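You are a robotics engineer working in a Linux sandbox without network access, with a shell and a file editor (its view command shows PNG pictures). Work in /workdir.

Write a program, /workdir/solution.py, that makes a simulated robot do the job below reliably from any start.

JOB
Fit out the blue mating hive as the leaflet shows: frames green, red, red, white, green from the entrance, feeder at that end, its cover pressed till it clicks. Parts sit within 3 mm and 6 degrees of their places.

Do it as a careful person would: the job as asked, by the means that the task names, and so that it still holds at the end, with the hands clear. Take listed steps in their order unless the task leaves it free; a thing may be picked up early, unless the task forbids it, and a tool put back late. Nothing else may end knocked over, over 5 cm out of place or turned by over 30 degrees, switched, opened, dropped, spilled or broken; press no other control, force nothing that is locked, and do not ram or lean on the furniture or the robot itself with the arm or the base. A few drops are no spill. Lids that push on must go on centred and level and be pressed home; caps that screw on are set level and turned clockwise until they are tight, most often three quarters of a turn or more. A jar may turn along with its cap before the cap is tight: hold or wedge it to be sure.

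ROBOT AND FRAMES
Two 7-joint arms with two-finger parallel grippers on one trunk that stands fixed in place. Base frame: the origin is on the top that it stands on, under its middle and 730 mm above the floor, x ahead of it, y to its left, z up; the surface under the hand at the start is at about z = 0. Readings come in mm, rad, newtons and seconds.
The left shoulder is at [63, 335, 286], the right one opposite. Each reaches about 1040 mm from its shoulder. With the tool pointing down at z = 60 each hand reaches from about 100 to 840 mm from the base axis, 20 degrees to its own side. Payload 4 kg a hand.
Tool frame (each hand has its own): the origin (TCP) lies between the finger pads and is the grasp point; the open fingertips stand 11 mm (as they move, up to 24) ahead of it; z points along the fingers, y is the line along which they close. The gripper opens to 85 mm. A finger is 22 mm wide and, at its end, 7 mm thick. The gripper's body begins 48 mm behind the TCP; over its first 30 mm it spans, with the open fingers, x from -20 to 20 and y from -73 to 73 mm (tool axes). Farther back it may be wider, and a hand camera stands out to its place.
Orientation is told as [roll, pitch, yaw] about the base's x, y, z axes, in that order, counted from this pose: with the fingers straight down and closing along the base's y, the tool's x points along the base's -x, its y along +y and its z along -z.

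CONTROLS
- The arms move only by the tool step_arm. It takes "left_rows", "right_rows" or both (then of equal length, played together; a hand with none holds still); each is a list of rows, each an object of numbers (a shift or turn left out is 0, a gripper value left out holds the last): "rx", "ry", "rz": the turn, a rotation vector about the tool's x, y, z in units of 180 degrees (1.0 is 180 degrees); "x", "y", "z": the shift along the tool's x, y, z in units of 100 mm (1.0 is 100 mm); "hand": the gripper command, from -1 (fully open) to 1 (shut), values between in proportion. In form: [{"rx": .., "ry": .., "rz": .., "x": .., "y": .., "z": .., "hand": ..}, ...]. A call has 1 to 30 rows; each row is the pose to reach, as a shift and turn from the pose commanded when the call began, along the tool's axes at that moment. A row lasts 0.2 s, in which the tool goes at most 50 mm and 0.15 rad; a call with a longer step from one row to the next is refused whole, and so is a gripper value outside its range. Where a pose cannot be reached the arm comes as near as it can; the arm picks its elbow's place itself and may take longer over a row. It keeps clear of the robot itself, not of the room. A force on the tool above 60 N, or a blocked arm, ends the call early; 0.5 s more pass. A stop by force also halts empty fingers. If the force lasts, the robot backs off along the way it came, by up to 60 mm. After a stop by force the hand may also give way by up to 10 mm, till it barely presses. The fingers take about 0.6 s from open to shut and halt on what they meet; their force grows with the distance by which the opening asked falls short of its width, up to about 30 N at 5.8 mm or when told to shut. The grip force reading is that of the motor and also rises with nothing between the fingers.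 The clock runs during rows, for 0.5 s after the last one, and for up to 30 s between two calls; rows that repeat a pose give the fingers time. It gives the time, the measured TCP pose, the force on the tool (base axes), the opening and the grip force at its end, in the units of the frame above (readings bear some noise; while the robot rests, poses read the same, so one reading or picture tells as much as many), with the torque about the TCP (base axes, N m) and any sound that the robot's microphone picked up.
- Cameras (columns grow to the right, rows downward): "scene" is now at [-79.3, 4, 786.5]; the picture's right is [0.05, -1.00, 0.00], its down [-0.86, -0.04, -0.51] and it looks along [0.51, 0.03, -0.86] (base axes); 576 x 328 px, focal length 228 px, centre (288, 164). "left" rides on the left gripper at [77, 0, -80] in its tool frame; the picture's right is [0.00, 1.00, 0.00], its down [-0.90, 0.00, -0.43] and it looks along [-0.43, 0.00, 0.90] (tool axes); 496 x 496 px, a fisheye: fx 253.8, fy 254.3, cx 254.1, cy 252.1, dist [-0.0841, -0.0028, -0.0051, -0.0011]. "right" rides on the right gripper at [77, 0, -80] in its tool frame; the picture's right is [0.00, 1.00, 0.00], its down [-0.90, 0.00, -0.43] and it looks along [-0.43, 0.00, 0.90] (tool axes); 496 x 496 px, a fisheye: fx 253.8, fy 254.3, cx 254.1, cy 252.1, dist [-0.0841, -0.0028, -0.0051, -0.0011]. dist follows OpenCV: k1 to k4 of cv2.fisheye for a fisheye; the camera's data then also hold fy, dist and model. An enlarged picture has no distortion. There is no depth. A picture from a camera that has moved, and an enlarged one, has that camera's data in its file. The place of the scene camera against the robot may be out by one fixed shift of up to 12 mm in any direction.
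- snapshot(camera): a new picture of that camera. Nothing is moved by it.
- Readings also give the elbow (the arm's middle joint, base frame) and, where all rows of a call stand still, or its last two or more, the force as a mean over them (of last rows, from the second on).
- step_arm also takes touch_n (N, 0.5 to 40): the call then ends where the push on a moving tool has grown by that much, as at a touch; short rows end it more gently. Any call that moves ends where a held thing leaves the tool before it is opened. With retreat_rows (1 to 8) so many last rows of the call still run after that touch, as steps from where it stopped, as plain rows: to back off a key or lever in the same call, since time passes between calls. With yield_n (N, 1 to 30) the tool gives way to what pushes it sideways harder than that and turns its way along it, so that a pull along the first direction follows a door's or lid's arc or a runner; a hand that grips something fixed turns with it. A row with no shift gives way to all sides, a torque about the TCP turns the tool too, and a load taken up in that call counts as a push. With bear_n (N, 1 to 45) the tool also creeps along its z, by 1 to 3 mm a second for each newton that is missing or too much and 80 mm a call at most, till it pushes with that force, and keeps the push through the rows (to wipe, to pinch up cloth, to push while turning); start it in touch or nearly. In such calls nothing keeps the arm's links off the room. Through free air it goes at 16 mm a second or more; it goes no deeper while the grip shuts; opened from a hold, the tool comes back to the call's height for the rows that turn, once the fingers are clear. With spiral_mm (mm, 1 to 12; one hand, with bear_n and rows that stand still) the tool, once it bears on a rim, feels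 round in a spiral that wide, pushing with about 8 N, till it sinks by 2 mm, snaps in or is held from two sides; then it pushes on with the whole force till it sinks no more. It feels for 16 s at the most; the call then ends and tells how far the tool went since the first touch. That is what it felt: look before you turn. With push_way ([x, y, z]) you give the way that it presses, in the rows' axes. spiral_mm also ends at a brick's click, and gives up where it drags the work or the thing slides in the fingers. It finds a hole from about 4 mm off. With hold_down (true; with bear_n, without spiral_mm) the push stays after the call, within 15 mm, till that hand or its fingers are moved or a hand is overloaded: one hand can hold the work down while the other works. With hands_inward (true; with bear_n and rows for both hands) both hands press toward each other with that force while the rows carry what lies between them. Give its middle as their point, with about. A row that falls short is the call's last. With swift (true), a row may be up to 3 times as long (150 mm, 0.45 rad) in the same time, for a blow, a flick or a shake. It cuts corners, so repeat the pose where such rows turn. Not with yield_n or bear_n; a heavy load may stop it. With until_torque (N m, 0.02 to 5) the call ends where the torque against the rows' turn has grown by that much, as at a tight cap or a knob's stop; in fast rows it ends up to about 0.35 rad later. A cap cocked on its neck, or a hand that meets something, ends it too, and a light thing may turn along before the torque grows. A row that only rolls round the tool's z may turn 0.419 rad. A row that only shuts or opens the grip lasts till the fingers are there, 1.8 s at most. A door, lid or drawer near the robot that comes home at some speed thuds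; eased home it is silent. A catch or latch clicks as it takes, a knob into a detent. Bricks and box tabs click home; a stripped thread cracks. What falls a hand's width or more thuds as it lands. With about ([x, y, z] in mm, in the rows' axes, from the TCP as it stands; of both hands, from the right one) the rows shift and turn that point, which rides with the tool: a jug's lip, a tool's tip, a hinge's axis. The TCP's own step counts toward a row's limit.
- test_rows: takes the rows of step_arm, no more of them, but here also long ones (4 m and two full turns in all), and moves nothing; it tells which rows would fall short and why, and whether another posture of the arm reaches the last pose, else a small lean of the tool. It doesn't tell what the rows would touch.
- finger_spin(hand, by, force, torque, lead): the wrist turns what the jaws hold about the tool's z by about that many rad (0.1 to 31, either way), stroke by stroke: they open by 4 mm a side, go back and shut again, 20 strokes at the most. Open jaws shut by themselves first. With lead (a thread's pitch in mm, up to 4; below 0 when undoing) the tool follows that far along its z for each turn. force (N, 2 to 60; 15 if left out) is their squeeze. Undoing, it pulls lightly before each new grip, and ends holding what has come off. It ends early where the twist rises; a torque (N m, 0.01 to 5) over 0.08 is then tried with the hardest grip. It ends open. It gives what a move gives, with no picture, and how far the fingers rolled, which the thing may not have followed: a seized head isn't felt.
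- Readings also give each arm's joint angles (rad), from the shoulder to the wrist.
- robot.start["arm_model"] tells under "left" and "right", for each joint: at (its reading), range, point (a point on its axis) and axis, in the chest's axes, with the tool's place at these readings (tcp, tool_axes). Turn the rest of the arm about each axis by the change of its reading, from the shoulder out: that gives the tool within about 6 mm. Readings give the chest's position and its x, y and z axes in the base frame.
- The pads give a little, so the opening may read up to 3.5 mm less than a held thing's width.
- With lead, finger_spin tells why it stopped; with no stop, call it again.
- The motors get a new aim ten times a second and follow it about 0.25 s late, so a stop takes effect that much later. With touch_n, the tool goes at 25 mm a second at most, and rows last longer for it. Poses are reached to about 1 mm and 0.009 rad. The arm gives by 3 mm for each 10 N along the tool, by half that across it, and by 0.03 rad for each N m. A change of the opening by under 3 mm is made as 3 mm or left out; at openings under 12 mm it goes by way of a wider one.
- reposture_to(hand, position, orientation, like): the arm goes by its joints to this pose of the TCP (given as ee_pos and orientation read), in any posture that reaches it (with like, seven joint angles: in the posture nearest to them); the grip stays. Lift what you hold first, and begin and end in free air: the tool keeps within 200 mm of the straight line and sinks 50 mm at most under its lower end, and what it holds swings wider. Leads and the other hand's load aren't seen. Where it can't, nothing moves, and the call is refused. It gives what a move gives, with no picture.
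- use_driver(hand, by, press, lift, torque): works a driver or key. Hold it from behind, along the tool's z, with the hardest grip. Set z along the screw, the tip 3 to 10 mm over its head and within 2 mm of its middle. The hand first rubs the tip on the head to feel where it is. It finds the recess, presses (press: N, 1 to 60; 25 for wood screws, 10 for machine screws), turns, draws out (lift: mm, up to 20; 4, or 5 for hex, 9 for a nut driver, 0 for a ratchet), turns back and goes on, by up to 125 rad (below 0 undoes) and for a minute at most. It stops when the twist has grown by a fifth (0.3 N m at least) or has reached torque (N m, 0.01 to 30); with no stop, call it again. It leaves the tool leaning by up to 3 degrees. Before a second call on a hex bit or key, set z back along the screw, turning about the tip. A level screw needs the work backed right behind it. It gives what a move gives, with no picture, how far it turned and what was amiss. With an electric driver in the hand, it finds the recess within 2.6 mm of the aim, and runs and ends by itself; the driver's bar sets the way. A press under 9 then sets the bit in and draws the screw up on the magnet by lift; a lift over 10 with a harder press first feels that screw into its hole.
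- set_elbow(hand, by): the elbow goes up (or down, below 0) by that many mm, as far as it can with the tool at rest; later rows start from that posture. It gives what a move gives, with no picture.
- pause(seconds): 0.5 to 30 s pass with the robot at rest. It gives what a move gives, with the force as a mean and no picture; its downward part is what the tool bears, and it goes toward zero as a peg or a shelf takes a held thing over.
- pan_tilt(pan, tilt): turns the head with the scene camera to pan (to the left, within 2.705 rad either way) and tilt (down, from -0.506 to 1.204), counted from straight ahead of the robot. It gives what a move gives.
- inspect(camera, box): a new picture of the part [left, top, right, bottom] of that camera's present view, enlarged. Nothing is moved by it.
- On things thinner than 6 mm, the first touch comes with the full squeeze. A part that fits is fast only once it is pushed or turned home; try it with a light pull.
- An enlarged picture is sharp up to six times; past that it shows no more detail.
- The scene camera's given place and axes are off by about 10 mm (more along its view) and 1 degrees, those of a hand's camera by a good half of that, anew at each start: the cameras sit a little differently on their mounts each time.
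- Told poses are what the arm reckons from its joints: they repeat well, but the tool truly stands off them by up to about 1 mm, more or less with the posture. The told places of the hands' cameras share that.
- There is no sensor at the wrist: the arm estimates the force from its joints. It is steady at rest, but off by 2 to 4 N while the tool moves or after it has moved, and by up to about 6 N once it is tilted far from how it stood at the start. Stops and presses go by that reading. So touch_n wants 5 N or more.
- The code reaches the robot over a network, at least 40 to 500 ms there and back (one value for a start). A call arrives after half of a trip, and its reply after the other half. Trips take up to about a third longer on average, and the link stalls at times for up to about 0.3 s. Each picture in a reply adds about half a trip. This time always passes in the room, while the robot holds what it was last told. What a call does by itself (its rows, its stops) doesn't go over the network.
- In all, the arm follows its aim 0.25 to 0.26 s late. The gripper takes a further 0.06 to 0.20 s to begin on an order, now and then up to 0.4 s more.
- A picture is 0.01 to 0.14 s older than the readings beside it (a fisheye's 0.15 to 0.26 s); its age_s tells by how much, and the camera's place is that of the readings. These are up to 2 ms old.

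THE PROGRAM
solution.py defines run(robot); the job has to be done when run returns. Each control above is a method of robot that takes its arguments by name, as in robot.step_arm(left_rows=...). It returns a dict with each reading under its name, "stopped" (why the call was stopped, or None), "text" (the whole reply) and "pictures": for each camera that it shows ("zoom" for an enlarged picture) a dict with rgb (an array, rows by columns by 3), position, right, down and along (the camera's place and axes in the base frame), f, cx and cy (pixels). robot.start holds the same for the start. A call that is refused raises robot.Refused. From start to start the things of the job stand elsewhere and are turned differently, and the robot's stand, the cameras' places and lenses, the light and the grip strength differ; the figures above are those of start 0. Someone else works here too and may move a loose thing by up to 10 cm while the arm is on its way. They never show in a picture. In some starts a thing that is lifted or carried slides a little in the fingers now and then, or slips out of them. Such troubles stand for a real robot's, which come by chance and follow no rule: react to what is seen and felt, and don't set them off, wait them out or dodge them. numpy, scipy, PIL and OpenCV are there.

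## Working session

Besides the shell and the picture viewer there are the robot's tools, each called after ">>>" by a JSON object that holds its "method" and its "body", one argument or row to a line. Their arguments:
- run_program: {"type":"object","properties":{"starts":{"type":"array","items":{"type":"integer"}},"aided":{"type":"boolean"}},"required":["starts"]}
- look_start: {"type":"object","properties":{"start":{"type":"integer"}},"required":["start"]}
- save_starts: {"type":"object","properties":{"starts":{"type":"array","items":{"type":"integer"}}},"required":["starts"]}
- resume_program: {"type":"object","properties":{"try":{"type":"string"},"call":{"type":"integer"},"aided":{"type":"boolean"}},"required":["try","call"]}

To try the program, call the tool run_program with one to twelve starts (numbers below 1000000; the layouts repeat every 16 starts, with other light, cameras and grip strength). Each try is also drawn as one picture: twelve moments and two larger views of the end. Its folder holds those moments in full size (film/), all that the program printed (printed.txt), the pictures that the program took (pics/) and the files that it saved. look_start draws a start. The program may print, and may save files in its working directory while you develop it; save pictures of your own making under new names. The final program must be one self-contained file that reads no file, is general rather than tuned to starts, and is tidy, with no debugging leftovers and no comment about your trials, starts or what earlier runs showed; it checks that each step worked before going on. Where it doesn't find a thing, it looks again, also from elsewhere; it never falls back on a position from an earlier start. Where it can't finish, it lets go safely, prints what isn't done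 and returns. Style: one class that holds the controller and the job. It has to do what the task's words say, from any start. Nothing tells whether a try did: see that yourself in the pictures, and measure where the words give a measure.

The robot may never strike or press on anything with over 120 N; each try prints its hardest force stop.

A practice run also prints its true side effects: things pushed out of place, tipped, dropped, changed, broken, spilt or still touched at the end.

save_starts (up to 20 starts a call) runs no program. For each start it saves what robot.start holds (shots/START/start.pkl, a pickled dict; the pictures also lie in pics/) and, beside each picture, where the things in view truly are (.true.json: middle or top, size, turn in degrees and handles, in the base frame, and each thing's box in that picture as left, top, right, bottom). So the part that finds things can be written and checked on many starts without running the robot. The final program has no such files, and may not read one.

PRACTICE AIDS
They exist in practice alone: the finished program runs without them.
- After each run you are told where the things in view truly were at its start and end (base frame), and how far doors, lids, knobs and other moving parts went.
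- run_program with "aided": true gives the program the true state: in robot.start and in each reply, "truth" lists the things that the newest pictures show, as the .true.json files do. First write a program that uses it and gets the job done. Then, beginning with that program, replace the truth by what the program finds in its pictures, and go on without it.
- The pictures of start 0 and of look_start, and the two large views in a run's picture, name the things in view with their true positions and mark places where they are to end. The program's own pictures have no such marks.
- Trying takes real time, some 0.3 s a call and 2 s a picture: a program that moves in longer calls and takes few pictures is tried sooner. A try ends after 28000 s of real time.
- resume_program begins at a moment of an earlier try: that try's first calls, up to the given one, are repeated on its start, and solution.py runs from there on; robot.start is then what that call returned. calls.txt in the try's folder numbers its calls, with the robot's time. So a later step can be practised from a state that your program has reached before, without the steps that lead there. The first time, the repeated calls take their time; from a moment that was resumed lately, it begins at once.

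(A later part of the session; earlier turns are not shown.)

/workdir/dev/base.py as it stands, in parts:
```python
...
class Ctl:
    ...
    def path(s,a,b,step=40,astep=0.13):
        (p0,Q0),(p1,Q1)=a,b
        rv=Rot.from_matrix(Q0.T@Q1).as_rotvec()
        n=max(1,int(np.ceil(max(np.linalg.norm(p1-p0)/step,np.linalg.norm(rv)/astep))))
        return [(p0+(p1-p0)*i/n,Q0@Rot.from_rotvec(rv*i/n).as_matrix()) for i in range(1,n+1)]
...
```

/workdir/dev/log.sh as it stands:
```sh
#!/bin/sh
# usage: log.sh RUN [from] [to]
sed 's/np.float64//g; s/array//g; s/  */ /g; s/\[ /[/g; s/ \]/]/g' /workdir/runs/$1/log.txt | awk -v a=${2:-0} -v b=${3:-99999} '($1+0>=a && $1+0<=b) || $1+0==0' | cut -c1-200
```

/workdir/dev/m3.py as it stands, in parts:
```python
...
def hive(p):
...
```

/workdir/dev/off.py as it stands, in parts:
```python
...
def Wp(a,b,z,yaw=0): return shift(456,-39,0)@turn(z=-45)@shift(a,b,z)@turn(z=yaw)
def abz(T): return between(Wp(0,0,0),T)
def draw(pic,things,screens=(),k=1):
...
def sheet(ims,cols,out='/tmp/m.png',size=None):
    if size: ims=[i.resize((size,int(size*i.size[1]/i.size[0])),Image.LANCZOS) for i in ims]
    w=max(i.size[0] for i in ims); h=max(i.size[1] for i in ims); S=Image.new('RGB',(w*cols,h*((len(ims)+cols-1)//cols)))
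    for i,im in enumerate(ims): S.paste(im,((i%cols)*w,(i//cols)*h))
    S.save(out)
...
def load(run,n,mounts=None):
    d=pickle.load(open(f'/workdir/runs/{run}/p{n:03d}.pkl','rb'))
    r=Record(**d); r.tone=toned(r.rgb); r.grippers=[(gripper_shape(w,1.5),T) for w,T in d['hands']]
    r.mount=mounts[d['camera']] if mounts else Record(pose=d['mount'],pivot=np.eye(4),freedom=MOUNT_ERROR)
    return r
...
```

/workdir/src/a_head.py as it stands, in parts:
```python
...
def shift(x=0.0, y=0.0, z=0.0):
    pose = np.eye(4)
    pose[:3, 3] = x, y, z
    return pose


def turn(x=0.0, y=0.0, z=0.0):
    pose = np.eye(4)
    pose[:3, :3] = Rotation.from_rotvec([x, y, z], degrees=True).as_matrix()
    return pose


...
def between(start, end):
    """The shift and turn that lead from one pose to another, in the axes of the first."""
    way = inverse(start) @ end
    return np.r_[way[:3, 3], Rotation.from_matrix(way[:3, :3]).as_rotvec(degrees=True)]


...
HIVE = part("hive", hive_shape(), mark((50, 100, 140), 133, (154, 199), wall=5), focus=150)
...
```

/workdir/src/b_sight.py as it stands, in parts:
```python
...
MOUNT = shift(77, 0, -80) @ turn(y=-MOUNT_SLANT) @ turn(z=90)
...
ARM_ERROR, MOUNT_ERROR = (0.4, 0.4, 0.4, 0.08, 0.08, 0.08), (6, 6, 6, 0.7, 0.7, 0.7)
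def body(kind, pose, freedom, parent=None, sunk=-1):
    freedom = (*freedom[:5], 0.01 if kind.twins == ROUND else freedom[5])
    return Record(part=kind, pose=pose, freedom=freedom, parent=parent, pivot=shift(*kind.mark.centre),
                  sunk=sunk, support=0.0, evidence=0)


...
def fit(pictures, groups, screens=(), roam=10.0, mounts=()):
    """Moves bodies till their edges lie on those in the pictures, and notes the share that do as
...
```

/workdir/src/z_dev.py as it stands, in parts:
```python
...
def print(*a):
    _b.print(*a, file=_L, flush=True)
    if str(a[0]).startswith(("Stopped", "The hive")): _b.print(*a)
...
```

>>> {"method": "run_program", "body": {
  "starts": [24,25,26,27]
}}

```text
start 24: the program ran to its end; ended at 1600 s after 545 calls; force stops 0; side effects: none; picture: runs/016_start24/film.png
truly, at the start (base frame, mm): entrance gate middle [819.0, -234.0, 57.0], turned 135.0 degrees; foundation frame middle [580.0, -254.0, 69.0], turned 135.0 degrees; brood frame middle [654.0, -180.0, 69.0], turned 135.0 degrees; brood frame middle [555.0, -279.0, 69.0], turned 135.0 degrees; honey store frame middle [629.0, -205.0, 69.0], turned 135.0 degrees; foundation frame middle [605.0, -230.0, 69.0], turned 135.0 degrees; crown board middle [304.0, 43.0, 25.0], turned 135.0 degrees; queen cage middle [750.0, -304.0, 47.0], turned 135.0 degrees; syrup feeder middle [672.0, -382.0, 35.0], turned 135.0 degrees; bee guard middle [460.0, 120.0, 25.0], turned 135.0 degrees; hive roof middle [170.0, 191.0, 64.0], turned 135.0 degrees; feeder cover middle [392.0, 188.0, 22.0], turned 135.0 degrees; mating hive middle [460.0, -77.0, 79.0], turned 135.0 degrees; hive board middle [456.0, -39.0, 60.0], turned 135.0 degrees
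truly, at the end (base frame, mm): entrance gate middle [530.0, 1.0, 67.0], turned 135.0 degrees; foundation frame middle [498.0, -31.0, 87.0], turned 135.0 degrees; brood frame middle [655.0, -180.0, 69.0], turned 135.0 degrees; brood frame middle [556.0, -280.0, 69.0], turned 135.0 degrees; honey store frame middle [630.0, -205.0, 69.0], turned 135.0 degrees; foundation frame middle [605.0, -230.0, 69.0], turned 135.0 degrees; crown board middle [448.0, -80.0, 150.0], turned 135.0 degrees; queen cage middle [707.0, -325.0, 21.0], turned -151.0 degrees; syrup feeder middle [481.0, -47.0, 157.0], turned 127.0 degrees; bee guard middle [480.0, -47.0, 160.0], turned 135.0 degrees; hive roof middle [450.0, -81.0, 172.0], turned -44.0 degrees; feeder cover middle [481.0, -47.0, 183.0], turned 127.0 degrees; hive leaflet middle [436.0, -523.0, 133.0], turned 137.0 degrees
The hive is fitted out.

start 25: the program ran to its end; ended at 782 s after 252 calls; force stops 0; side effects: none; picture: runs/016_start25/film.png
truly, at the start (base frame, mm): entrance gate middle [819.0, -234.0, 57.0], turned 135.0 degrees; foundation frame middle [580.0, -254.0, 69.0], turned 135.0 degrees; brood frame middle [654.0, -180.0, 69.0], turned 135.0 degrees; brood frame middle [555.0, -279.0, 69.0], turned 135.0 degrees; honey store frame middle [629.0, -205.0, 69.0], turned 135.0 degrees; foundation frame middle [605.0, -230.0, 69.0], turned 135.0 degrees; crown board middle [304.0, 43.0, 25.0], turned 135.0 degrees; queen cage middle [750.0, -304.0, 47.0], turned 135.0 degrees; syrup feeder middle [672.0, -382.0, 35.0], turned 135.0 degrees; bee guard middle [460.0, 120.0, 25.0], turned 135.0 degrees; hive roof middle [170.0, 191.0, 64.0], turned 135.0 degrees; feeder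 cover middle [392.0, 188.0, 22.0], turned 135.0 degrees; hive leaflet middle [443.0, -518.0, 133.0], turned 137.0 degrees; mating hive middle [460.0, -77.0, 79.0], turned 135.0 degrees; hive board middle [456.0, -39.0, 60.0], turned 135.0 degrees
truly, at the end (base frame, mm): entrance gate middle [788.0, -285.0, 27.0], turned -129.0 degrees; foundation frame middle [580.0, -254.0, 69.0], turned 135.0 degrees; brood frame middle [654.0, -180.0, 69.0], turned 135.0 degrees; brood frame middle [555.0, -279.0, 69.0], turned 135.0 degrees; honey store frame middle [629.0, -205.0, 69.0], turned 135.0 degrees; foundation frame middle [400.0, -138.0, 87.0], turned 135.0 degrees; crown board middle [337.0, -39.0, 101.0], turned 45.0 degrees; queen cage middle [750.0, -304.0, 47.0], turned 135.0 degrees; syrup feeder middle [672.0, -382.0, 35.0], turned 135.0 degrees; bee guard middle [460.0, 120.0, 25.0], turned 135.0 degrees; hive roof middle [170.0, 191.0, 64.0], turned 135.0 degrees; feeder cover middle [392.0, 188.0, 22.0], turned 135.0 degrees; hive leaflet middle [443.0, -518.0, 133.0], turned 137.0 degrees
Stopped, as the crown board lies where no hand can take it. Not fitted: green frame, red frame, red frame, white frame, green frame, crown board, queen cage, feeder, bee guard, feeder cover, roof.

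start 26: the program ran to its end; ended at 1976 s after 653 calls; force stops 0; side effects: none; picture: runs/016_start26/film.png
truly, at the start (base frame, mm): entrance gate middle [819.0, -234.0, 57.0], turned 135.0 degrees; foundation frame middle [580.0, -254.0, 69.0], turned 135.0 degrees; brood frame middle [654.0, -180.0, 69.0], turned 135.0 degrees; brood frame middle [555.0, -279.0, 69.0], turned 135.0 degrees; honey store frame middle [629.0, -205.0, 69.0], turned 135.0 degrees; foundation frame middle [605.0, -230.0, 69.0], turned 135.0 degrees; crown board middle [304.0, 43.0, 25.0], turned 135.0 degrees; queen cage middle [750.0, -304.0, 47.0], turned 135.0 degrees; syrup feeder middle [672.0, -382.0, 35.0], turned 135.0 degrees; bee guard middle [460.0, 120.0, 25.0], turned 135.0 degrees; hive roof middle [170.0, 191.0, 64.0], turned 135.0 degrees; feeder cover middle [392.0, 188.0, 22.0], turned 135.0 degrees; hive leaflet middle [404.0, -512.0, 133.0], turned 138.0 degrees; mating hive middle [460.0, -77.0, 79.0], turned 135.0 degrees; hive board middle [456.0, -39.0, 60.0], turned 135.0 degrees
truly, at the end (base frame, mm): entrance gate middle [745.0, -221.0, 27.0], turned -168.0 degrees; foundation frame middle [499.0, -39.0, 87.0], turned 135.0 degrees; brood frame middle [654.0, -180.0, 69.0], turned 135.0 degrees; brood frame middle [555.0, -279.0, 69.0], turned 135.0 degrees; honey store frame middle [629.0, -205.0, 69.0], turned 135.0 degrees; foundation frame middle [608.0, -229.0, 74.0], turned 137.0 degrees; crown board middle [449.0, -88.0, 150.0], turned 135.0 degrees; queen cage middle [413.0, -125.0, 126.0], turned 133.0 degrees; syrup feeder middle [483.0, -55.0, 157.0], turned 141.0 degrees; bee guard middle [483.0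, -55.0, 160.0], turned 126.0 degrees; hive roof middle [451.0, -88.0, 172.0], turned -45.0 degrees; feeder cover middle [483.0, -55.0, 183.0], turned 142.0 degrees; hive leaflet middle [404.0, -512.0, 133.0], turned 138.0 degrees
The hive is fitted out.

start 27: the program ran to its end; ended at 931 s after 280 calls; force stops 0; side effects: none; picture: runs/016_start27/film.png
truly, at the start (base frame, mm): entrance gate middle [819.0, -234.0, 57.0], turned 135.0 degrees; foundation frame middle [580.0, -254.0, 69.0], turned 135.0 degrees; brood frame middle [654.0, -180.0, 69.0], turned 135.0 degrees; brood frame middle [555.0, -279.0, 69.0], turned 135.0 degrees; honey store frame middle [629.0, -205.0, 69.0], turned 135.0 degrees; foundation frame middle [605.0, -230.0, 69.0], turned 135.0 degrees; crown board middle [304.0, 43.0, 25.0], turned 135.0 degrees; queen cage middle [750.0, -304.0, 47.0], turned 135.0 degrees; syrup feeder middle [672.0, -382.0, 35.0], turned 135.0 degrees; bee guard middle [460.0, 120.0, 25.0], turned 135.0 degrees; hive roof middle [170.0, 191.0, 64.0], turned 135.0 degrees; feeder cover middle [392.0, 188.0, 22.0], turned 135.0 degrees; hive leaflet middle [397.0, -506.0, 133.0], turned 140.0 degrees; mating hive middle [460.0, -77.0, 79.0], turned 135.0 degrees; hive board middle [456.0, -39.0, 60.0], turned 135.0 degrees
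truly, at the end (base frame, mm): entrance gate middle [530.0, -6.0, 67.0], turned 135.0 degrees; foundation frame middle [580.0, -254.0, 69.0], turned 135.0 degrees; brood frame middle [654.0, -180.0, 69.0], turned 135.0 degrees; brood frame middle [555.0, -279.0, 69.0], turned 135.0 degrees; honey store frame middle [629.0, -205.0, 69.0], turned 135.0 degrees; foundation frame middle [605.0, -230.0, 69.0], turned 135.0 degrees; crown board middle [340.0, 15.0, 25.0], turned 135.0 degrees; queen cage middle [750.0, -304.0, 47.0], turned 135.0 degrees; syrup feeder middle [672.0, -382.0, 35.0], turned 135.0 degrees; bee guard middle [460.0, 120.0, 25.0], turned 135.0 degrees; hive roof middle [170.0, 191.0, 64.0], turned 135.0 degrees; feeder cover middle [392.0, 188.0, 22.0], turned 135.0 degrees; hive leaflet middle [397.0, -506.0, 133.0], turned 140.0 degrees
Stopped, as the crown board would not go into its place. Not fitted: green frame, red frame, red frame, white frame, green frame, crown board, queen cage, feeder, bee guard, feeder cover, roof.
```

```bash
cd /workdir; python3 dev/anom.py 016 | grep -v "insert #.*False" | cut -c1-180
```

```text
== 016_start24
entran 172.1 FOUND entrance gate #40 [38, 40] sup 0.94 ev 172 [396.21 104.06 9.05 -0.02 -0.01 0.24] cpu 2 after 3 looks
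entran 199.7 DROP at [289.79 92.2 78.75]
entran 274.1 FOUND entrance gate #68 [58, 60, 62, 64, 66, 68] fallen sup 0.94 ev 613 [269.93 127.87 13.67 -53.36 -55.86 80.55] cpu 18 after 2 looks
entran 274.1 plan right RELAY pinch 1 tool yaw -42 slant 5.2 up [269.93 127.87 120.67] over [30.18 67.76 169.93 -0.09 -0.02 -0.02] cpu 0
entran 347.0 HAND OVER #93 True
green  426.3 DROP at [240.06 -66.34 147.31]
green  427.6 #132 step_arm {} ['heard: thud']
green  502.0 FOUND green frame #148 [138, 140, 142, 144, 146, 148] fallen sup 0.91 ev 443 [241.13 -65.8 18.53 -0.16 -0.81 179.85] cpu 14 after 2 looks
crown  605.2 DROP at [-166.16 -49.86 80.3]
crown  612.6 MOVE SHORT left [28.58 2.09 -5.63 -0.44 5.71 -0.13] [0.826, 0.714, -0.03, 1.19, 0.014, 1.332, -0.072] [-19.3, 21.3, 3.8]
crown  620.0 MOVE SHORT left [-18.19 -1.54 2.56 0.63 -5.79 -0.08] [0.822, 0.621, -0.037, 0.969, 0.014, 1.545, -0.068] [-0.8, 0.0, 0.8]
crown  685.1 FOUND crown board #213 [203, 205, 207, 209, 211, 213] fallen sup 0.97 ev 1350 [-165.65 -51.15 11.3 -0.12 0.21 0.09] cpu 19 after 2 looks
queen  787.8 DROP at [389.93 16.73 69.57]
queen  794.4 #269 step_arm {} stopped in row 6 (right hand): the held thing left the tool ['heard: thud']
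queen  794.4 MOVE SHORT right [-70.81 -249.24 -63.46 0.16 -0.19 -0.07] [0.134, 0.756, -0.026, 1.164, 0.021, 1.22, 0.625] [-0.5, -0.5, -1.4]
queen  859.5 FOUND queen cage #283 [273, 275, 277, 279, 281, 283] fallen sup 0.85 ev 254 [409.95 -36.3 14.4 88.18 -56.55 -117.81] cpu 14 after 2 looks
queen  859.5 NOTE FAILED the queen cage lies where no hand can take it
feeder 904.1 DROP at [389.13 -90.74 180.78]
feeder 905.5 #299 step_arm {} ['heard: thud']
feeder 978.2 FOUND feeder #315 [305, 307, 309, 311, 313, 315] fallen sup 0.99 ev 1059 [395.92 -90.5 16.15 -0.02 0.01 0.2] cpu 14 after 2 looks
bee gu 1085.6 DROP at [-110.07 114.69 125.43]
bee gu 1087.0 #364 step_arm {} ['heard: thud']
bee gu 1158.6 FOUND bee guard #381 [371, 373, 375, 377, 379, 381] fallen sup 0.91 ev 333 [-110.23 114.32 11.13 -0.01 -0. 0.28] cpu 13 after 2 looks
feeder 1265.6 DROP at [-165.49 96.73 193.77]
feeder 1267.0 #431 step_arm {} ['heard: thud']
feeder 1337.0 FOUND feeder cover #447 [437, 439, 441, 443, 445, 447] fallen sup 0.94 ev 783 [-165.7 96.39 11.64 -0.12 -0.17 -140.66] cpu 15 after 2 looks
roof   1436.7 DROP at [-362.26 -40.11 89.69]
roof   1517.5 FOUND roof #512 [502, 504, 506, 508, 510, 512] fallen sup 0.93 ev 1003 [-362.07 -41.62 11.06 -0.19 0.44 179.39] cpu 18 after 2 looks
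roof   The hive is fitted out.
roof   cpu 203.066014299 calls 545
== 016_start25
       104.0 align left 0.76 [29.59 -39.65 10.63 -0.02 0. 179.59] [3.12 4.43 13.12 -0.15 0.36 0.16] cpu 5
       163.5 survey [44, 45, 46, 47, 48, 49]
entran 212.7 FOUND entrance gate #67 [65, 67] sup 0.94 ev 165 [396.25 105.12 10.62 -0.02 -0.02 0.06] cpu 7 after 11 looks
entran 248.4 DROP at [316.68 36.31 170.13]
entran 331.8 views right [453.94 65.28 -1.37] [90, 92] MISSING
entran 331.8 FOUND entrance gate #92 [84, 86, 88, 90, 92] fallen sup 0.87 ev 572 [365.86 55.9 10.75 66.41 73.62 74.15] cpu 17 after 2 looks
entran 331.8 NOTE FAILED the entrance gate lies where no hand can take it
green  370.2 DROP at [240.7 -30.3 70.52]
green  441.6 FOUND green frame #122 [112, 114, 116, 118, 120, 122] fallen sup 0.91 ev 448 [241.28 -29.99 19.36 -0.27 0.04 179.63] cpu 13 after 2 looks
crown  541.3 DROP at [-145.28 -47.4 162.3]
crown  614.4 FOUND crown board #188 [178, 180, 182, 184, 186, 188] fallen sup 0.95 ev 1247 [-145.3 -38.61 12.12 -0.1 0.05 -5.47] cpu 18 after 2 looks
crown  651.8 NOTE refused ('reposture_to',) left [251.14 -70.29 332.97] it found no way there; nothing moved
crown  651.8 TRAVEL left [-140.12 465.62 74.59 -38.99 -3.06 -165.72] [-0.077, 0.054, 0.134, 1.487, -0.01, 1.6, 0.215]
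crown  658.3 REFIND hive [30.56 -39.79 12.42 -0.05 -0.02 179.97]
crown  658.3 watch #205 False sup 0.49 0.82 hive [30.82 -39.34 12.51 179.96] rel [0.5 0.77 149.71 -0.57 0.1 -0.31] slide [-0.64 0.13 -0.11 0.19 0.26 0.18]
crown  663.6 NOTE refused ('reposture_to',) left [251.63 -70.1 333.06] it found no way there; nothing moved
crown  663.6 TRAVEL left [-5.93 -47.86 2.55 -6.76 0.07 -13.31] [1.157, 0.021, -0.147, 1.864, 0.424, 0.986, 2.084]
crown  663.6 REFIND hive [30.82 -39.34 12.51 -0.07 -0.03 179.96]
crown  663.6 watch #209 False sup 0.48 0.81 hive [30.95 -39.36 12.41 179.87] rel [1.09 0.18 150.24 0.13 0.29 -0.3] slide [-0.49 0.13 -0.08 0.19 0.35 0.27]
crown  669.2 NOTE refused ('reposture_to',) left [251.72 -69.89 332.96] it found no way there; nothing moved
crown  669.2 TRAVEL left [-5.84 -47.67 2.5 -6.72 0.07 -13.23] [1.157, 0.021, -0.147, 1.864, 0.424, 0.986, 2.084]
crown  669.2 REFIND hive [30.95 -39.36 12.41 -0.08 -0.03 179.87]
crown  669.2 watch #213 False sup 0.48 0.82 hive [31.01 -39.63 12.38 179.84] rel [0.43 -0.85 149.83 -0.27 0.54 -0.28] slide [-0.38 -0.1 0.07 0.19 0.33 0.27]
crown  674.9 NOTE refused ('reposture_to',) left [251.57 -69.99 332.93] it found no way there; nothing moved
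crown  674.9 TRAVEL left [-5.78 -47.79 2.62 -6.71 0.07 -13.2] [1.157, 0.021, -0.147, 1.864, 0.424, 0.986, 2.084]
crown  674.9 REFIND hive [31.01 -39.63 12.38 -0.1 -0.03 179.84]
crown  674.9 watch #217 False sup 0.49 0.81 hive [31.17 -39.41 12.33 179.88] rel [0.35 0.68 150.21 -0.36 0.5 -0.28] slide [-0.72 0.11 -0.09 0.27 0.29 0.12]
crown  680.6 NOTE refused ('reposture_to',) left [251.81 -70.08 332.88] it found no way there; nothing moved
crown  680.6 TRAVEL left [-6.03 -47.77 2.69 -6.73 0.07 -13.24] [1.157, 0.021, -0.147, 1.864, 0.426, 0.986, 2.084]
crown  680.6 REFIND hive [31.17 -39.41 12.33 -0.11 -0.03 179.88]
crown  680.6 watch #221 False sup 0.48 0.82 hive [31.12 -39.37 12.15 179.85] rel [-0.03 -0.35 149.91 -0.25 0.15 -0.22] slide [-0.42 0.11 -0.18 0.28 0.52 0.2]
crown  685.9 NOTE refused ('reposture_to',) right [315.7 27.5 310.] it found no way there; nothing moved
crown  685.9 TRAVEL right [-176.92 27.37 0.55 -0.17 0.01 -174.71] [1.054, 0.461, 0.801, 1.368, -0.33, 1.447, -1.056]
crown  701.1 PUT BACK
crown  776.1 FOUND crown board #245 [233, 235, 237, 241, 243, 245] fallen sup 0.89 ev 1009 [-73.23 -84.25 95.15 48.13 -48.21 -80.47] cpu 17 after 2 looks
crown  776.1 NOTE FAILED the crown board lies where no hand can take it
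crown  Stopped, as the crown board lies where no hand can take it. Not fitted: green frame, red frame, red frame, white frame, green frame, crown board, queen cage, feeder, bee gua
crown  cpu 141.416038208 calls 246
== 016_start26
entran 179.9 DROP at [328.58 97.4 78.56]
entran 395.8 survey [92, 93, 94, 95, 96, 97]
entran 549.1 FOUND entrance gate #131 [120, 122, 124, 127, 129, 131] fallen sup 0.87 ev 143 [-212.83 -46. 15.4 -89.64 7.92 6.7] cpu 81 after 11 looks
entran 549.1 NOTE FAILED the entrance gate lies where no hand can take it
green  585.0 DROP at [213.55 -52.34 161.37]
green  650.2 FOUND green frame #162 [152, 154, 156, 158, 160, 162] fallen sup 0.98 ev 789 [206.55 -53.95 86.27 -58.59 27.97 -161.75] cpu 13 after 2 looks
crown  737.6 DROP at [-165.44 -49.14 105.95]
crown  738.6 #210 step_arm {} ['heard: thud']
crown  809.5 FOUND crown board #227 [217, 219, 221, 223, 225, 227] fallen sup 0.97 ev 1330 [-165.34 -48.81 10.75 0.01 0.01 -1.51] cpu 21 after 2 looks
queen  891.7 DROP at [356.89 8.24 151.56]
queen  892.7 #276 step_arm {} ['heard: thud']
queen  966.3 FOUND queen cage #293 [283, 285, 287, 289, 291, 293] fallen sup 0.92 ev 345 [356.83 9.22 11.36 0.68 -0.07 59.07] cpu 14 after 2 looks
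feeder 1067.9 DROP at [395.34 -90.4 96.06]
feeder 1069.0 #342 step_arm {} ['heard: thud']
feeder 1138.1 FOUND feeder #359 [349, 351, 353, 355, 357, 359] fallen sup 0.99 ev 1061 [395.67 -89.88 15.86 -0.01 0.01 -0.73] cpu 13 after 2 looks
bee gu 1232.7 DROP at [14.97 18.95 200.33]
bee gu 1299.8 FOUND bee guard #425 [415, 417, 419, 421, 423, 425] fallen sup 0.91 ev 342 [31.89 7.22 146.88 0.08 -0.56 -111.8] cpu 12 after 2 looks
feeder 1384.3 DROP at [-166.05 96.91 194.03]
feeder 1385.3 #475 step_arm {} ['heard: thud']
feeder 1449.8 FOUND feeder cover #491 [481, 483, 485, 487, 489, 491] fallen sup 0.95 ev 801 [-166.17 97.11 11.2 -0.05 -0.05 173.42] cpu 15 after 2 looks
roof   1540.2 DROP at [-363.79 -39.8 104.72]
roof   1541.4 #540 step_arm {} ['heard: thud']
roof   1613.8 FOUND roof #556 [546, 548, 550, 552, 554, 556] fallen sup 0.96 ev 1038 [-365.36 -40.25 11.02 0.16 0.17 176.39] cpu 19 after 2 looks
roof   1634.0 take #560 False 0.24 [-365.36 -40.25 11.02 0.16 0.17 176.39] 33.5 0.0
roof   1706.6 FOUND roof #574 [564, 566, 568, 570, 572, 574] fallen sup 0.95 ev 1048 [-311.63 -33.6 11.25 0.1 0.01 177.76] cpu 17 after 2 looks
roof   1732.8 #583 step_arm {} stopped in row 4 (right hand): the held thing left the tool []
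roof   1732.8 MOVE SHORT right [-0.11 -0.28 -93.49 0.06 -0.01 -0.18] [1.236, 0.539, -0.051, 1.391, 0.026, 1.208, 2.602] [-0.3, 0.9, 1.9]
roof   1806.8 FOUND roof #597 [587, 589, 591, 593, 595, 597] fallen sup 0.95 ev 1015 [-310.57 -29.67 11.27 -0.47 0.04 175.62] cpu 21 after 2 looks
roof   1833.9 #606 step_arm {} stopped in row 7 (right hand): the held thing left the tool ['heard: thud']
roof   1833.9 MOVE SHORT right [0.07 -0.4 -38.72 0.14 0.07 -0.25] [1.234, 0.513, -0.047, 1.253, 0.023, 1.379, 2.569] [2.9, 1.2, 4.1]
roof   1906.2 FOUND roof #620 [610, 612, 614, 616, 618, 620] fallen sup 0.94 ev 1008 [-310.55 -29.56 11.32 -0.45 0.1 173.15] cpu 19 after 2 looks
roof   1947.0 watch #635 True sup 0.75 0.86 hive [31.07 -39.64 11.5 -0.52] rel [-1.46 0.03 196.26 0.5 -0.12 -0.34] slide [-0.84 -0.16 3.46 -0.28 0.46 0.25]
roof   The hive is fitted out.
roof   cpu 322.38459220500005 calls 653
== 016_start27
       108.5 align scene 0.59 [29.38 -39.05 12.81 -0. 0.04 -0.27] [-9.73 15.62 -3.93 1.03 0.03 -0.49] cpu 3
entran 159.2 FOUND entrance gate #40 [38, 40] sup 0.97 ev 204 [394.52 106.62 11.82 -0.02 -0. -0.23] cpu 3 after 3 looks
entran 185.0 DROP at [371.19 103.13 67.16]
entran 221.6 views right [371.41 117.67 70.] [58, 60] MISSING
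entran 251.0 views right [374.88 122.84 2.37] [62, 64] MISSING
entran 251.0 FOUND entrance gate #64 [58, 60, 62, 64] fallen sup 0.95 ev 321 [375.32 206.69 32.45 -0.07 -138.63 114.61] cpu 13 after 2 looks
entran 251.0 plan right RELAY pinch 1 tool yaw 45 slant 25.8 up [375.32 206.69 139.45] over [29.92 69.04 170.86 0.01 0.02 -0.3] cpu 1
entran 279.1 NOTE refused ('reposture_to',) right [430. -66.97 321.44] it found no way there; nothing moved
entran 279.1 TRAVEL right [146.82 350.78 -82.24 -14.27 29.96 137.82] [0.073, 0.908, 0.065, 0.522, -0.356, 1.384, -2.391]
entran 279.1 NOTE refused ('reposture_to',) left [658.76 -333.38 231.57] it found no way there; nothing moved
entran 279.1 TRAVEL left [270.53 726.43 172.48 111.02 -46.29 92.38] [-0.152, 0.056, 0.045, 1.485, -0.002, 1.6, 0.202]
entran 300.8 take #83 False 0.57 [352.79 172.85 306.18 -1.08 -138.48 114.55] 28.4 0.1
entran 301.8 MOVE SHORT left [335.52 159.44 -270.36 59.69 -26.16 52.27] [1.025, 1.091, 1.108, 0.555, -0.017, 2.049, 0.604] [3.0, 5.9, 3.0]
entran 301.8 NOTE refused ('reposture_to',) left [659.55 -333.45 231.18] it found no way there; nothing moved
entran 301.8 TRAVEL left [337.12 158.65 -271.29 59.04 -26.63 52.61] [1.025, 1.091, 1.108, 0.555, -0.017, 2.049, 0.604]
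entran 307.1 take #89 False 0.69 [352.76 173.61 308.35 -0.24 -140.74 111.86] 28.4 0.1
entran 308.1 MOVE SHORT left [331.29 121.71 -264.01 55.49 -27.47 50.15] [1.035, 1.136, 1.107, 0.494, 0.014, 2.054, 0.63] [1.6, 4.7, 1.7]
entran 308.1 NOTE refused ('reposture_to',) left [659.59 -333.28 230.99] it found no way there; nothing moved
entran 308.1 TRAVEL left [327.24 119.82 -270.42 54.22 -25.66 51.2] [1.035, 1.136, 1.107, 0.494, 0.014, 2.054, 0.63]
entran 313.1 take #95 False 0.57 [352.25 173.64 306.05 1.35 -138.62 114.25] 28.4 0.1
entran 314.2 MOVE SHORT left [324.29 85.8 -254.03 48.79 -26.53 50.66] [1.058, 1.185, 1.218, 0.431, -0.054, 2.054, 0.695] [0.8, 6.7, 1.3]
entran 318.9 HAND OVER #97 False
entran 338.6 PUT BACK
entran 359.9 views right [375.09 122.35 70.] [108, 110] MISSING
entran 386.8 views right [376.26 209.36 18.31] [112, 114] MISSING
entran 386.8 FOUND entrance gate #114 [108, 110, 112, 114] fallen sup 0.93 ev 289 [376.56 119.85 15.34 -79.15 -0.06 0.12] cpu 11 after 2 looks
entran 386.8 plan right RELAY pinch 1 tool yaw -135 slant 25.8 up [376.56 119.85 122.34] over [29.92 69.04 170.86 0.01 0.02 -0.3] cpu 0
entran 456.8 HAND OVER #138 True
green  509.4 NOTE FAILED the green frame lies where no hand can take it
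crown  554.1 DROP at [-120.51 -47.52 162.58]
crown  628.0 FOUND crown board #200 [190, 192, 194, 196, 198, 200] fallen sup 0.96 ev 1117 [-120.06 -43.88 12.93 0.02 0.08 -0.55] cpu 18 after 2 looks
crown  650.7 take #208 False 0.96 [-120.02 -43.94 13.01 0.02 0.05 -0.56] 25.9 0.0
crown  718.2 FOUND crown board #222 [212, 214, 216, 218, 220, 222] fallen sup 0.95 ev 1099 [-120.14 -44.01 12.97 -0.02 0.06 -0.54] cpu 15 after 2 looks
crown  740.4 take #230 False 0.95 [-120.04 -44.05 12.94 -0.01 0.02 -0.55] 25.9 0.0
crown  810.4 FOUND crown board #244 [234, 236, 238, 240, 242, 244] fallen sup 0.95 ev 1097 [-119.99 -43.92 12.79 0.01 0.01 -0.55] cpu 17 after 2 looks
crown  832.8 take #252 False 0.95 [-120.09 -44.06 12.89 0.01 0.01 -0.54] 25.6 0.0
crown  901.4 FOUND crown board #266 [256, 258, 260, 262, 264, 266] fallen sup 0.96 ev 1117 [-119.92 -43.93 12.64 0. 0.01 -0.55] cpu 16 after 2 looks
crown  924.6 take #274 False 0.95 [-120.04 -44.02 12.86 0. 0.01 -0.54] 25.6 0.1
crown  924.6 NOTE FAILED the crown board would not go into its place
crown  Stopped, as the crown board would not go into its place. Not fitted: green frame, red frame, red frame, white frame, green frame, crown board, queen cage, feeder, bee guard,
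crown  cpu 149.646675332 calls 276
```

```bash
cd /workdir && dev/log.sh 016_start25 0 215 | cut -c1-220 | head -32; dev/log.sh 016_start27 0 110 | grep -E "align|calib|stock"; grep stock runs/016_start27/log.txt | sed 's/np.float64//g'
```

```text
 17.4 survey [5, 6, 7, 8, 9, 10]
 26.2 views right [27.02 -17.72 131.05] [12] 
 26.2 sighting hive right [12] at [27.02 -17.72] [((0.73), 52), ((0.63), 44), ((0.63), 42)] [30.48 -40.09 21.99 -0.02 -0. 179.91]
 49.7 views right [30.45 -40.09 122.] [14, 16, 18] 
 61.7 views right [30.45 -40.09 122.] [20, 22] 
 61.7 align right 0.89 [30.73 -39.77 13.49 -0. -0.01 -0.21] [0.98 0.16 7.51 0.38 -0.18 0.12] cpu 5
 92.4 views left [30.71 -39.76 123.49] [25, 27, 29] 
 104.0 views left [30.71 -39.76 123.49] [31, 33] 
 104.0 align left 0.76 [29.59 -39.65 10.63 -0.02 0. 179.59] [3.12 4.43 13.12 -0.15 0.36 0.16] cpu 5
 104.0 align scene 0.97 [30.16 -39.74 12.13 0.01 -0.02 -0.06] [-2.6 -4.23 -17.03 -0.75 1.19 -0.13] cpu 4
 104.0 calibrated [30.14 -39.77 12.13 -0.02 0. 179.88] [([2.7 , 5.14, 11.66, -0.08, 0.45, -0.12]), ([1.06, -1.29, 8.85, 0.2 , -0.22, 0.03])]
 104.0 stock [('green frame', (0.97), 240.0, -30.0, 19.0), ('red frame', (0.98), 239.0, -100.0, 19.0), ('red frame', (0.96), 239.0, 40.0, 19.0), ('white frame', (0.96), 240.0, 5.0, 19.0), ('green fram
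 140.3 views right [205.92 -40.94 100.07] [36] 
 149.2 views right [382.48 115.03 101.84] [38] 
 157.9 views right [289.8 -378.62 96.39] [40] 
 160.5 views right [402.76 -368.29 100.37] [42] 
 163.5 survey [44, 45, 46, 47, 48, 49]
 170.5 views right [-31.82 23.33 100.13] [51] 
 173.4 views right [159.1 -167.58 100.13] [53] 
 179.3 views left [-222.74 214.25 100.13] [56] 
 186.8 views right [-335.88 2.12 100.13] [59] 
 196.3 views left [-53.03 -280.72 100.13] [62] 
 203.7 views right [335.88 9.19 100.13] [65] 
 203.7 sighting entrance gate right [65] at [335.88 9.19] [((0.93), 78)] [396.02 105.28 10.42 -0. -0.01 -0.28]
 212.7 views right [396.08 119.79 98.42] [67] 
 212.7 FOUND entrance gate #67 [65, 67] sup 0.94 ev 165 [396.25 105.12 10.62 -0.02 -0.02 0.06] cpu 7
 212.7 plan right pinch 0 tool yaw 45 slant 16.0 up [358.85 80.1 169.14] over [29.92 -147.87 169.14 -0.02 0. 179.88] cpu 1
Stopped, as the crown board lies where no hand can take it. Not fitted: green frame, red frame, red frame, white frame, green frame, crown board, queen cage, feeder, bee guard, feeder cover, roof.
cpu 141.416038208 calls 246
 64.1 align right 0.85 [28.76 -38.15 10.5 0.01 0.02 0.09] [-1.2 6.5 -7.84 0.09 0.9 0.07] cpu 5
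 108.5 align left 0.86 [30.06 -39.93 11.75 0.01 0.02 -0.51] [-2.91 -3.49 -13.44 -0.2 0.34 -0.15] cpu 5
 108.5 align scene 0.59 [29.38 -39.05 12.81 -0. 0.04 -0.27] [-9.73 15.62 -3.93 1.03 0.03 -0.49] cpu 3
 108.5 calibrated [29.36 -39.06 12.82 0.01 0.02 -0.3] [([-3.31, -3.3 , -14.39, -0.24, 0.38, -0.34]), ([-0.68, 7.19, -10.05, 0.07, 0.82, 0.45])]
 108.5 stock [('green frame', (0.96), 191.0, -47.0, 20.0), ('red frame', (0.99), 190.0, -115.0, 20.0), ('red frame', (0.97), 191.0, 22.0, 20.0), ('white frame', (0.94), 190.0, -13.0, 20.0), ('green fr
 108.5 stock [('green frame', (0.96), 191.0, -47.0, 20.0), ('red frame', (0.99), 190.0, -115.0, 20.0), ('red frame', (0.97), 191.0, 22.0, 20.0), ('white frame', (0.94), 190.0, -13.0, 20.0), ('green frame', (0.93), 190.0, -81.0, 20.0), ('crown board', (0.9), -200.0, -62.0, 12.0), ('queen cage', (0.9), 343.0, 3.0, 16.0), ('bee guard', (1.0), -146.0, 99.0, 13.0), ('feeder cover', (1.0), -239.0, 101.0, 13.0), ('roof', (0.91), -396.0, -53.0, 12.0)] cpu 28
```

```bash
cd /workdir && cat > dev/t.py <<'EOF'
exec(open('/workdir/dev/off.py').read())
run='016_start25'
mount=Record(pose=MOUNT,pivot=np.eye(4),freedom=MOUNT_ERROR)
ps=[load(run,n,{'left':mount}) for n in (25,27,29,31,33)]
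pose=Wp(30.73,-39.77,13.49,-.21)
for depth,flip in product(range(-24,25,8),(0,180)):
    hive,mount.pose=body(HIVE,pose@turn(z=flip),(30,30,15,.02,.02,10)),MOUNT@shift(z=depth)
    for roam in (30,12,4): fit(ps,[[hive]],roam=roam,mounts=[mount])
    print(depth,flip,'%.2f'%hive.support,hive.evidence,abz(hive.pose),between(MOUNT,mount.pose))
    if depth==8 and flip==0: ims=[draw(p,[hive]) for p in ps]
sheet(ims,3)
EOF
python3 dev/t.py
```

```text
-24 0 0.43 -102.0 [ 36.42 -49.21  -0.78  -0.    -0.01   0.08] [ 7.25  3.3  -1.92 -0.27 -0.27 -0.49]
-24 180 0.53 40.0 [ 29.73 -33.87 -14.35  -0.    -0.04 179.7 ] [-0.22 11.1   4.72  0.67  1.25  0.36]
-16 0 0.50 -5.0 [ 38.5  -40.43 -14.29  -0.02  -0.     2.98] [-9.61  3.57  9.41  1.53  2.12 -2.86]
-16 180 0.55 61.0 [  37.94  -43.6    -8.87    0.01    0.   -177.52] [-9.45  6.96  6.32  1.84  2.46 -2.45]
-8 0 0.51 11.0 [ 32.8  -47.1    6.32  -0.01  -0.     1.38] [-7.41 16.83 -8.11  1.27  1.61 -1.42]
-8 180 0.56 75.0 [ 31.02 -47.7  -53.22   0.     0.01 179.57] [ 2.01 -5.7  51.31 -0.71  0.47  0.22]
0 0 0.65 198.0 [ 32.03 -41.7  -14.92  -0.01  -0.01  -0.9 ] [ 3.46 -2.55 36.27  0.52 -0.09  0.55]
0 180 0.76 336.0 [  29.58  -39.67   10.61    0.      0.01 -179.72] [ 2.1   4.39 13.14 -0.15  0.56 -0.5 ]
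8 0 0.67 230.0 [ 30.5  -44.34  -4.15  -0.01  -0.    -3.55] [ 9.53 -0.02 25.9   0.53 -0.75  3.13]
8 180 0.68 246.0 [  30.49  -35.71   -8.27    0.      0.01 -177.05] [-1.96 -4.76 30.2  -0.12  1.21 -3.09]
16 0 0.68 238.0 [ 30.5  -44.34  -4.23  -0.01  -0.    -3.54] [ 9.52 -0.02 25.98  0.53 -0.75  3.12]
16 180 0.76 336.0 [ 29.57 -39.65  10.61  -0.     0.   179.58] [ 3.12  4.4  13.14 -0.16  0.36  0.16]
24 0 0.48 -34.0 [ 30.72 -48.56  -3.75  -0.    -0.    -1.91] [ 9.7   0.88 36.35  1.07 -0.7   1.35]
24 180 0.69 254.0 [  30.51  -35.67   -9.03    0.      0.01 -177.16] [-1.82 -5.1  30.92 -0.14  1.18 -2.99]
```

View /tmp/m.png

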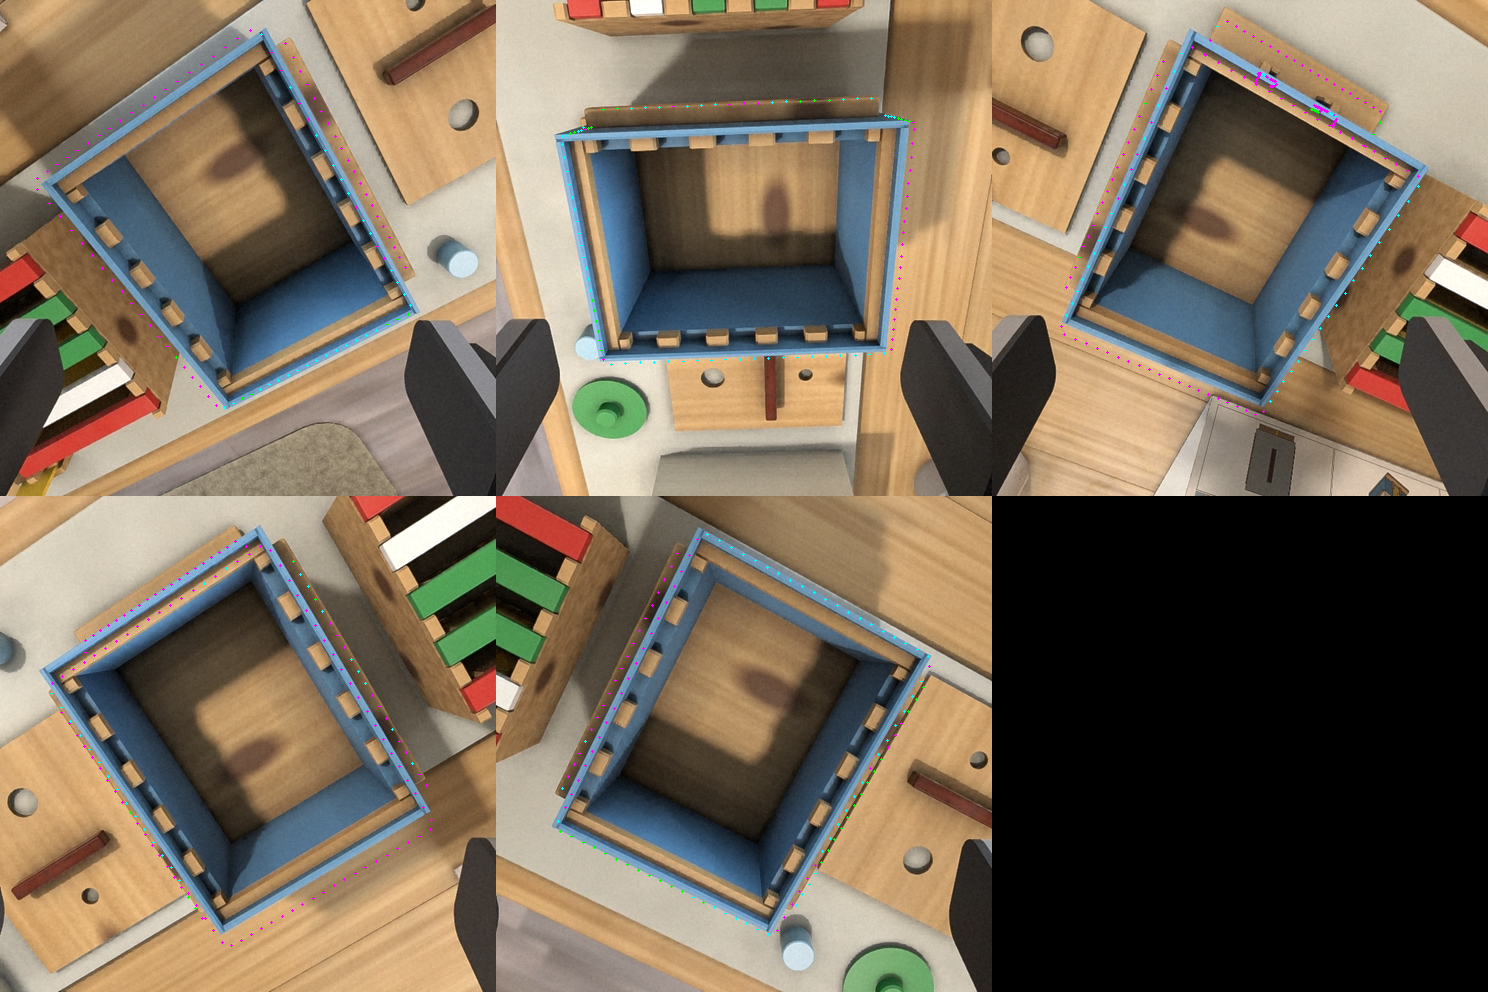

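```bash
cd /workdir && cat > dev/k1.py <<'EOF'
exec(open('/workdir/dev/off.py').read())
import os
# collect calibration sets: first picture, then 5 of each hand
def sets():
    out=[]
    for d in sorted(glob.glob('/workdir/runs/01[12]_start*')):
        run=os.path.basename(d); ns=sorted(int(p[-7:-4]) for p in glob.glob(d+'/p[0-9]*.pkl'))
        out.append((run,ns[:20]))
    return out
if __name__=='__main__':
  for run,ns in sets():
    ps=[pickle.load(open(f'/workdir/runs/{run}/p{n:03d}.pkl','rb')) for n in ns]
    print(run,[(n,p['camera'][0],p['radius']) for n,p in zip(ns,ps)][5:])
EOF
python3 dev/k1.py | cut -c1-330
```

```text
011_start0 [(10, 's', 220), (12, 'r', 185.0), (14, 'r', 150), (16, 'r', 150), (18, 'r', 150), (20, 'r', 150), (22, 'r', 150), (25, 'l', 150), (27, 'l', 150), (29, 'l', 150), (31, 'l', 150), (33, 'l', 150), (36, 'r', 160.0), (38, 'r', 160.0), (42, 'r', 70.0)]
011_start13 [(10, 's', 220), (12, 'r', 185.0), (14, 'r', 150), (16, 'r', 150), (18, 'r', 150), (20, 'r', 150), (22, 'r', 150), (25, 'l', 150), (27, 'l', 150), (29, 'l', 150), (31, 'l', 150), (33, 'l', 150), (36, 'r', 160.0), (38, 'r', 160.0), (42, 'r', 70.0)]
011_start21 [(10, 's', 220), (12, 'r', 185.0), (14, 'r', 150), (16, 'r', 150), (18, 'r', 150), (20, 'r', 150), (22, 'r', 150), (25, 'l', 150), (27, 'l', 150), (29, 'l', 150), (31, 'l', 150), (33, 'l', 150), (36, 'r', 185.0), (38, 'r', 150), (40, 'r', 150)]
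011_start22 [(10, 's', 220), (12, 'r', 185.0), (14, 'r', 150), (16, 'r', 150), (18, 'r', 150), (20, 'r', 150), (22, 'r', 150), (25, 'l', 150), (27, 'l', 150), (29, 'l', 150), (31, 'l', 150), (33, 'l', 150), (36, 'r', 160.0), (40, 'r', 70.0), (48, 'r', np.float64(100.0712575700712))]
011_start23 [(10, 's', 220), (12, 'r', 185.0), (14, 'r', 150), (16, 'r', 150), (18, 'r', 150), (20, 'r', 150), (22, 'r', 150), (25, 'l', 150), (27, 'l', 150), (29, 'l', 150), (31, 'l', 150), (33, 'l', 150), (36, 'r', 160.0), (38, 'r', 160.0), (42, 'r', 70.0)]
011_start3 [(10, 's', 220), (12, 'r', 185.0), (14, 'r', 150), (16, 'r', 150), (18, 'r', 150), (20, 'r', 150), (22, 'r', 150), (25, 'l', 150), (27, 'l', 150), (29, 'l', 150), (31, 'l', 150), (33, 'l', 150), (36, 'r', 160.0), (38, 'r', 160.0), (42, 'r', 70.0)]
012_start24 [(10, 's', 220), (12, 'r', 185.0), (14, 'r', 150), (16, 'r', 150), (18, 'r', 150), (20, 'r', 150), (22, 'r', 150), (25, 'l', 150), (27, 'l', 150), (29, 'l', 150), (31, 'l', 150), (33, 'l', 150), (36, 'r', 160.0), (40, 'r', 70.0), (48, 'r', np.float64(100.30012385673064))]
012_start25 [(10, 's', 220), (12, 'r', 185.0), (14, 'r', 150), (16, 'r', 150), (18, 'r', 150), (20, 'r', 150), (22, 'r', 150), (25, 'l', 150), (27, 'l', 150), (29, 'l', 150), (31, 'l', 150), (33, 'l', 150), (36, 'r', 160.0), (40, 'r', 70.0), (48, 'r', np.float64(100.22729265876902))]
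012_start26 [(10, 's', 220), (12, 'r', 185.0), (14, 'r', 150), (16, 'r', 150), (18, 'r', 150), (20, 'r', 150), (22, 'r', 150), (25, 'l', 150), (27, 'l', 150), (29, 'l', 150), (31, 'l', 150), (33, 'l', 150), (36, 'r', 160.0), (40, 'r', 70.0), (48, 'r', np.float64(100.20317328021657))]
012_start27 [(10, 's', 220), (12, 'r', 185.0), (14, 'r', 150), (16, 'r', 150), (18, 'r', 150), (20, 'r', 150), (22, 'r', 150), (25, 'l', 150), (27, 'l', 150), (29, 'l', 150), (31, 'l', 150), (33, 'l', 150), (36, 'r', 160.0), (38, 'r', 160.0), (42, 'r', 70.0)]
012_start28 [(10, 's', 220), (12, 'r', 185.0), (14, 'r', 150), (16, 'r', 150), (18, 'r', 150), (20, 'r', 150), (22, 'r', 150), (25, 'l', 150), (27, 'l', 150), (29, 'l', 150), (31, 'l', 150), (33, 'l', 150), (36, 'r', 185.0), (38, 'r', 150), (40, 'r', 150)]
012_start29 [(10, 's', 220), (12, 'r', 185.0), (14, 'r', 150), (16, 'r', 150), (18, 'r', 150), (20, 'r', 150), (22, 'r', 150), (25, 'l', 150), (27, 'l', 150), (29, 'l', 150), (31, 'l', 150), (33, 'l', 150), (36, 'r', 160.0), (38, 'r', 160.0), (42, 'r', 70.0)]
012_start30 [(10, 's', 220), (12, 'r', 185.0), (14, 'r', 150), (16, 'r', 150), (18, 'r', 150), (20, 'r', 150), (22, 'r', 150), (25, 'l', 150), (27, 'l', 150), (29, 'l', 150), (31, 'l', 150), (33, 'l', 150), (36, 'r', 185.0), (38, 'r', 150), (40, 'r', 150)]
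012_start31 [(10, 's', 220), (12, 'r', 185.0), (14, 'r', 150), (16, 'r', 150), (18, 'r', 150), (20, 'r', 150), (22, 'r', 150), (25, 'l', 150), (27, 'l', 150), (29, 'l', 150), (31, 'l', 150), (33, 'l', 150), (36, 'r', 160.0), (40, 'r', 70.0), (48, 'r', np.float64(100.43455466857351))]
012_start32 [(10, 's', 220), (12, 'r', 185.0), (14, 'r', 150), (16, 'r', 150), (18, 'r', 150), (20, 'r', 150), (22, 'r', 150), (25, 'l', 150), (27, 'l', 150), (29, 'l', 150), (31, 'l', 150), (33, 'l', 150), (36, 'r', 185.0), (38, 'r', 150), (40, 'r', 150)]
012_start33 [(10, 's', 220), (12, 'r', 185.0), (14, 'r', 150), (16, 'r', 150), (18, 'r', 150), (20, 'r', 150), (22, 'r', 150), (25, 'l', 150), (27, 'l', 150), (29, 'l', 150), (31, 'l', 150), (33, 'l', 150), (36, 'r', 160.0), (38, 'r', 160.0), (42, 'r', 70.0)]
012_start34 [(10, 's', 220), (12, 'r', 185.0), (14, 'r', 150), (16, 'r', 150), (18, 'r', 150), (20, 'r', 150), (22, 'r', 150), (25, 'l', 150), (27, 'l', 150), (29, 'l', 150), (31, 'l', 150), (33, 'l', 150), (36, 'r', 160.0), (38, 'r', 160.0), (42, 'r', 70.0)]
012_start35 [(10, 's', 220), (12, 'r', 185.0), (14, 'r', 150), (16, 'r', 150), (18, 'r', 150), (20, 'r', 150), (22, 'r', 150), (25, 'l', 150), (27, 'l', 150), (29, 'l', 150), (31, 'l', 150), (33, 'l', 150), (36, 'r', 160.0), (40, 'r', 70.0), (48, 'r', np.float64(100.15466900815377))]
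```

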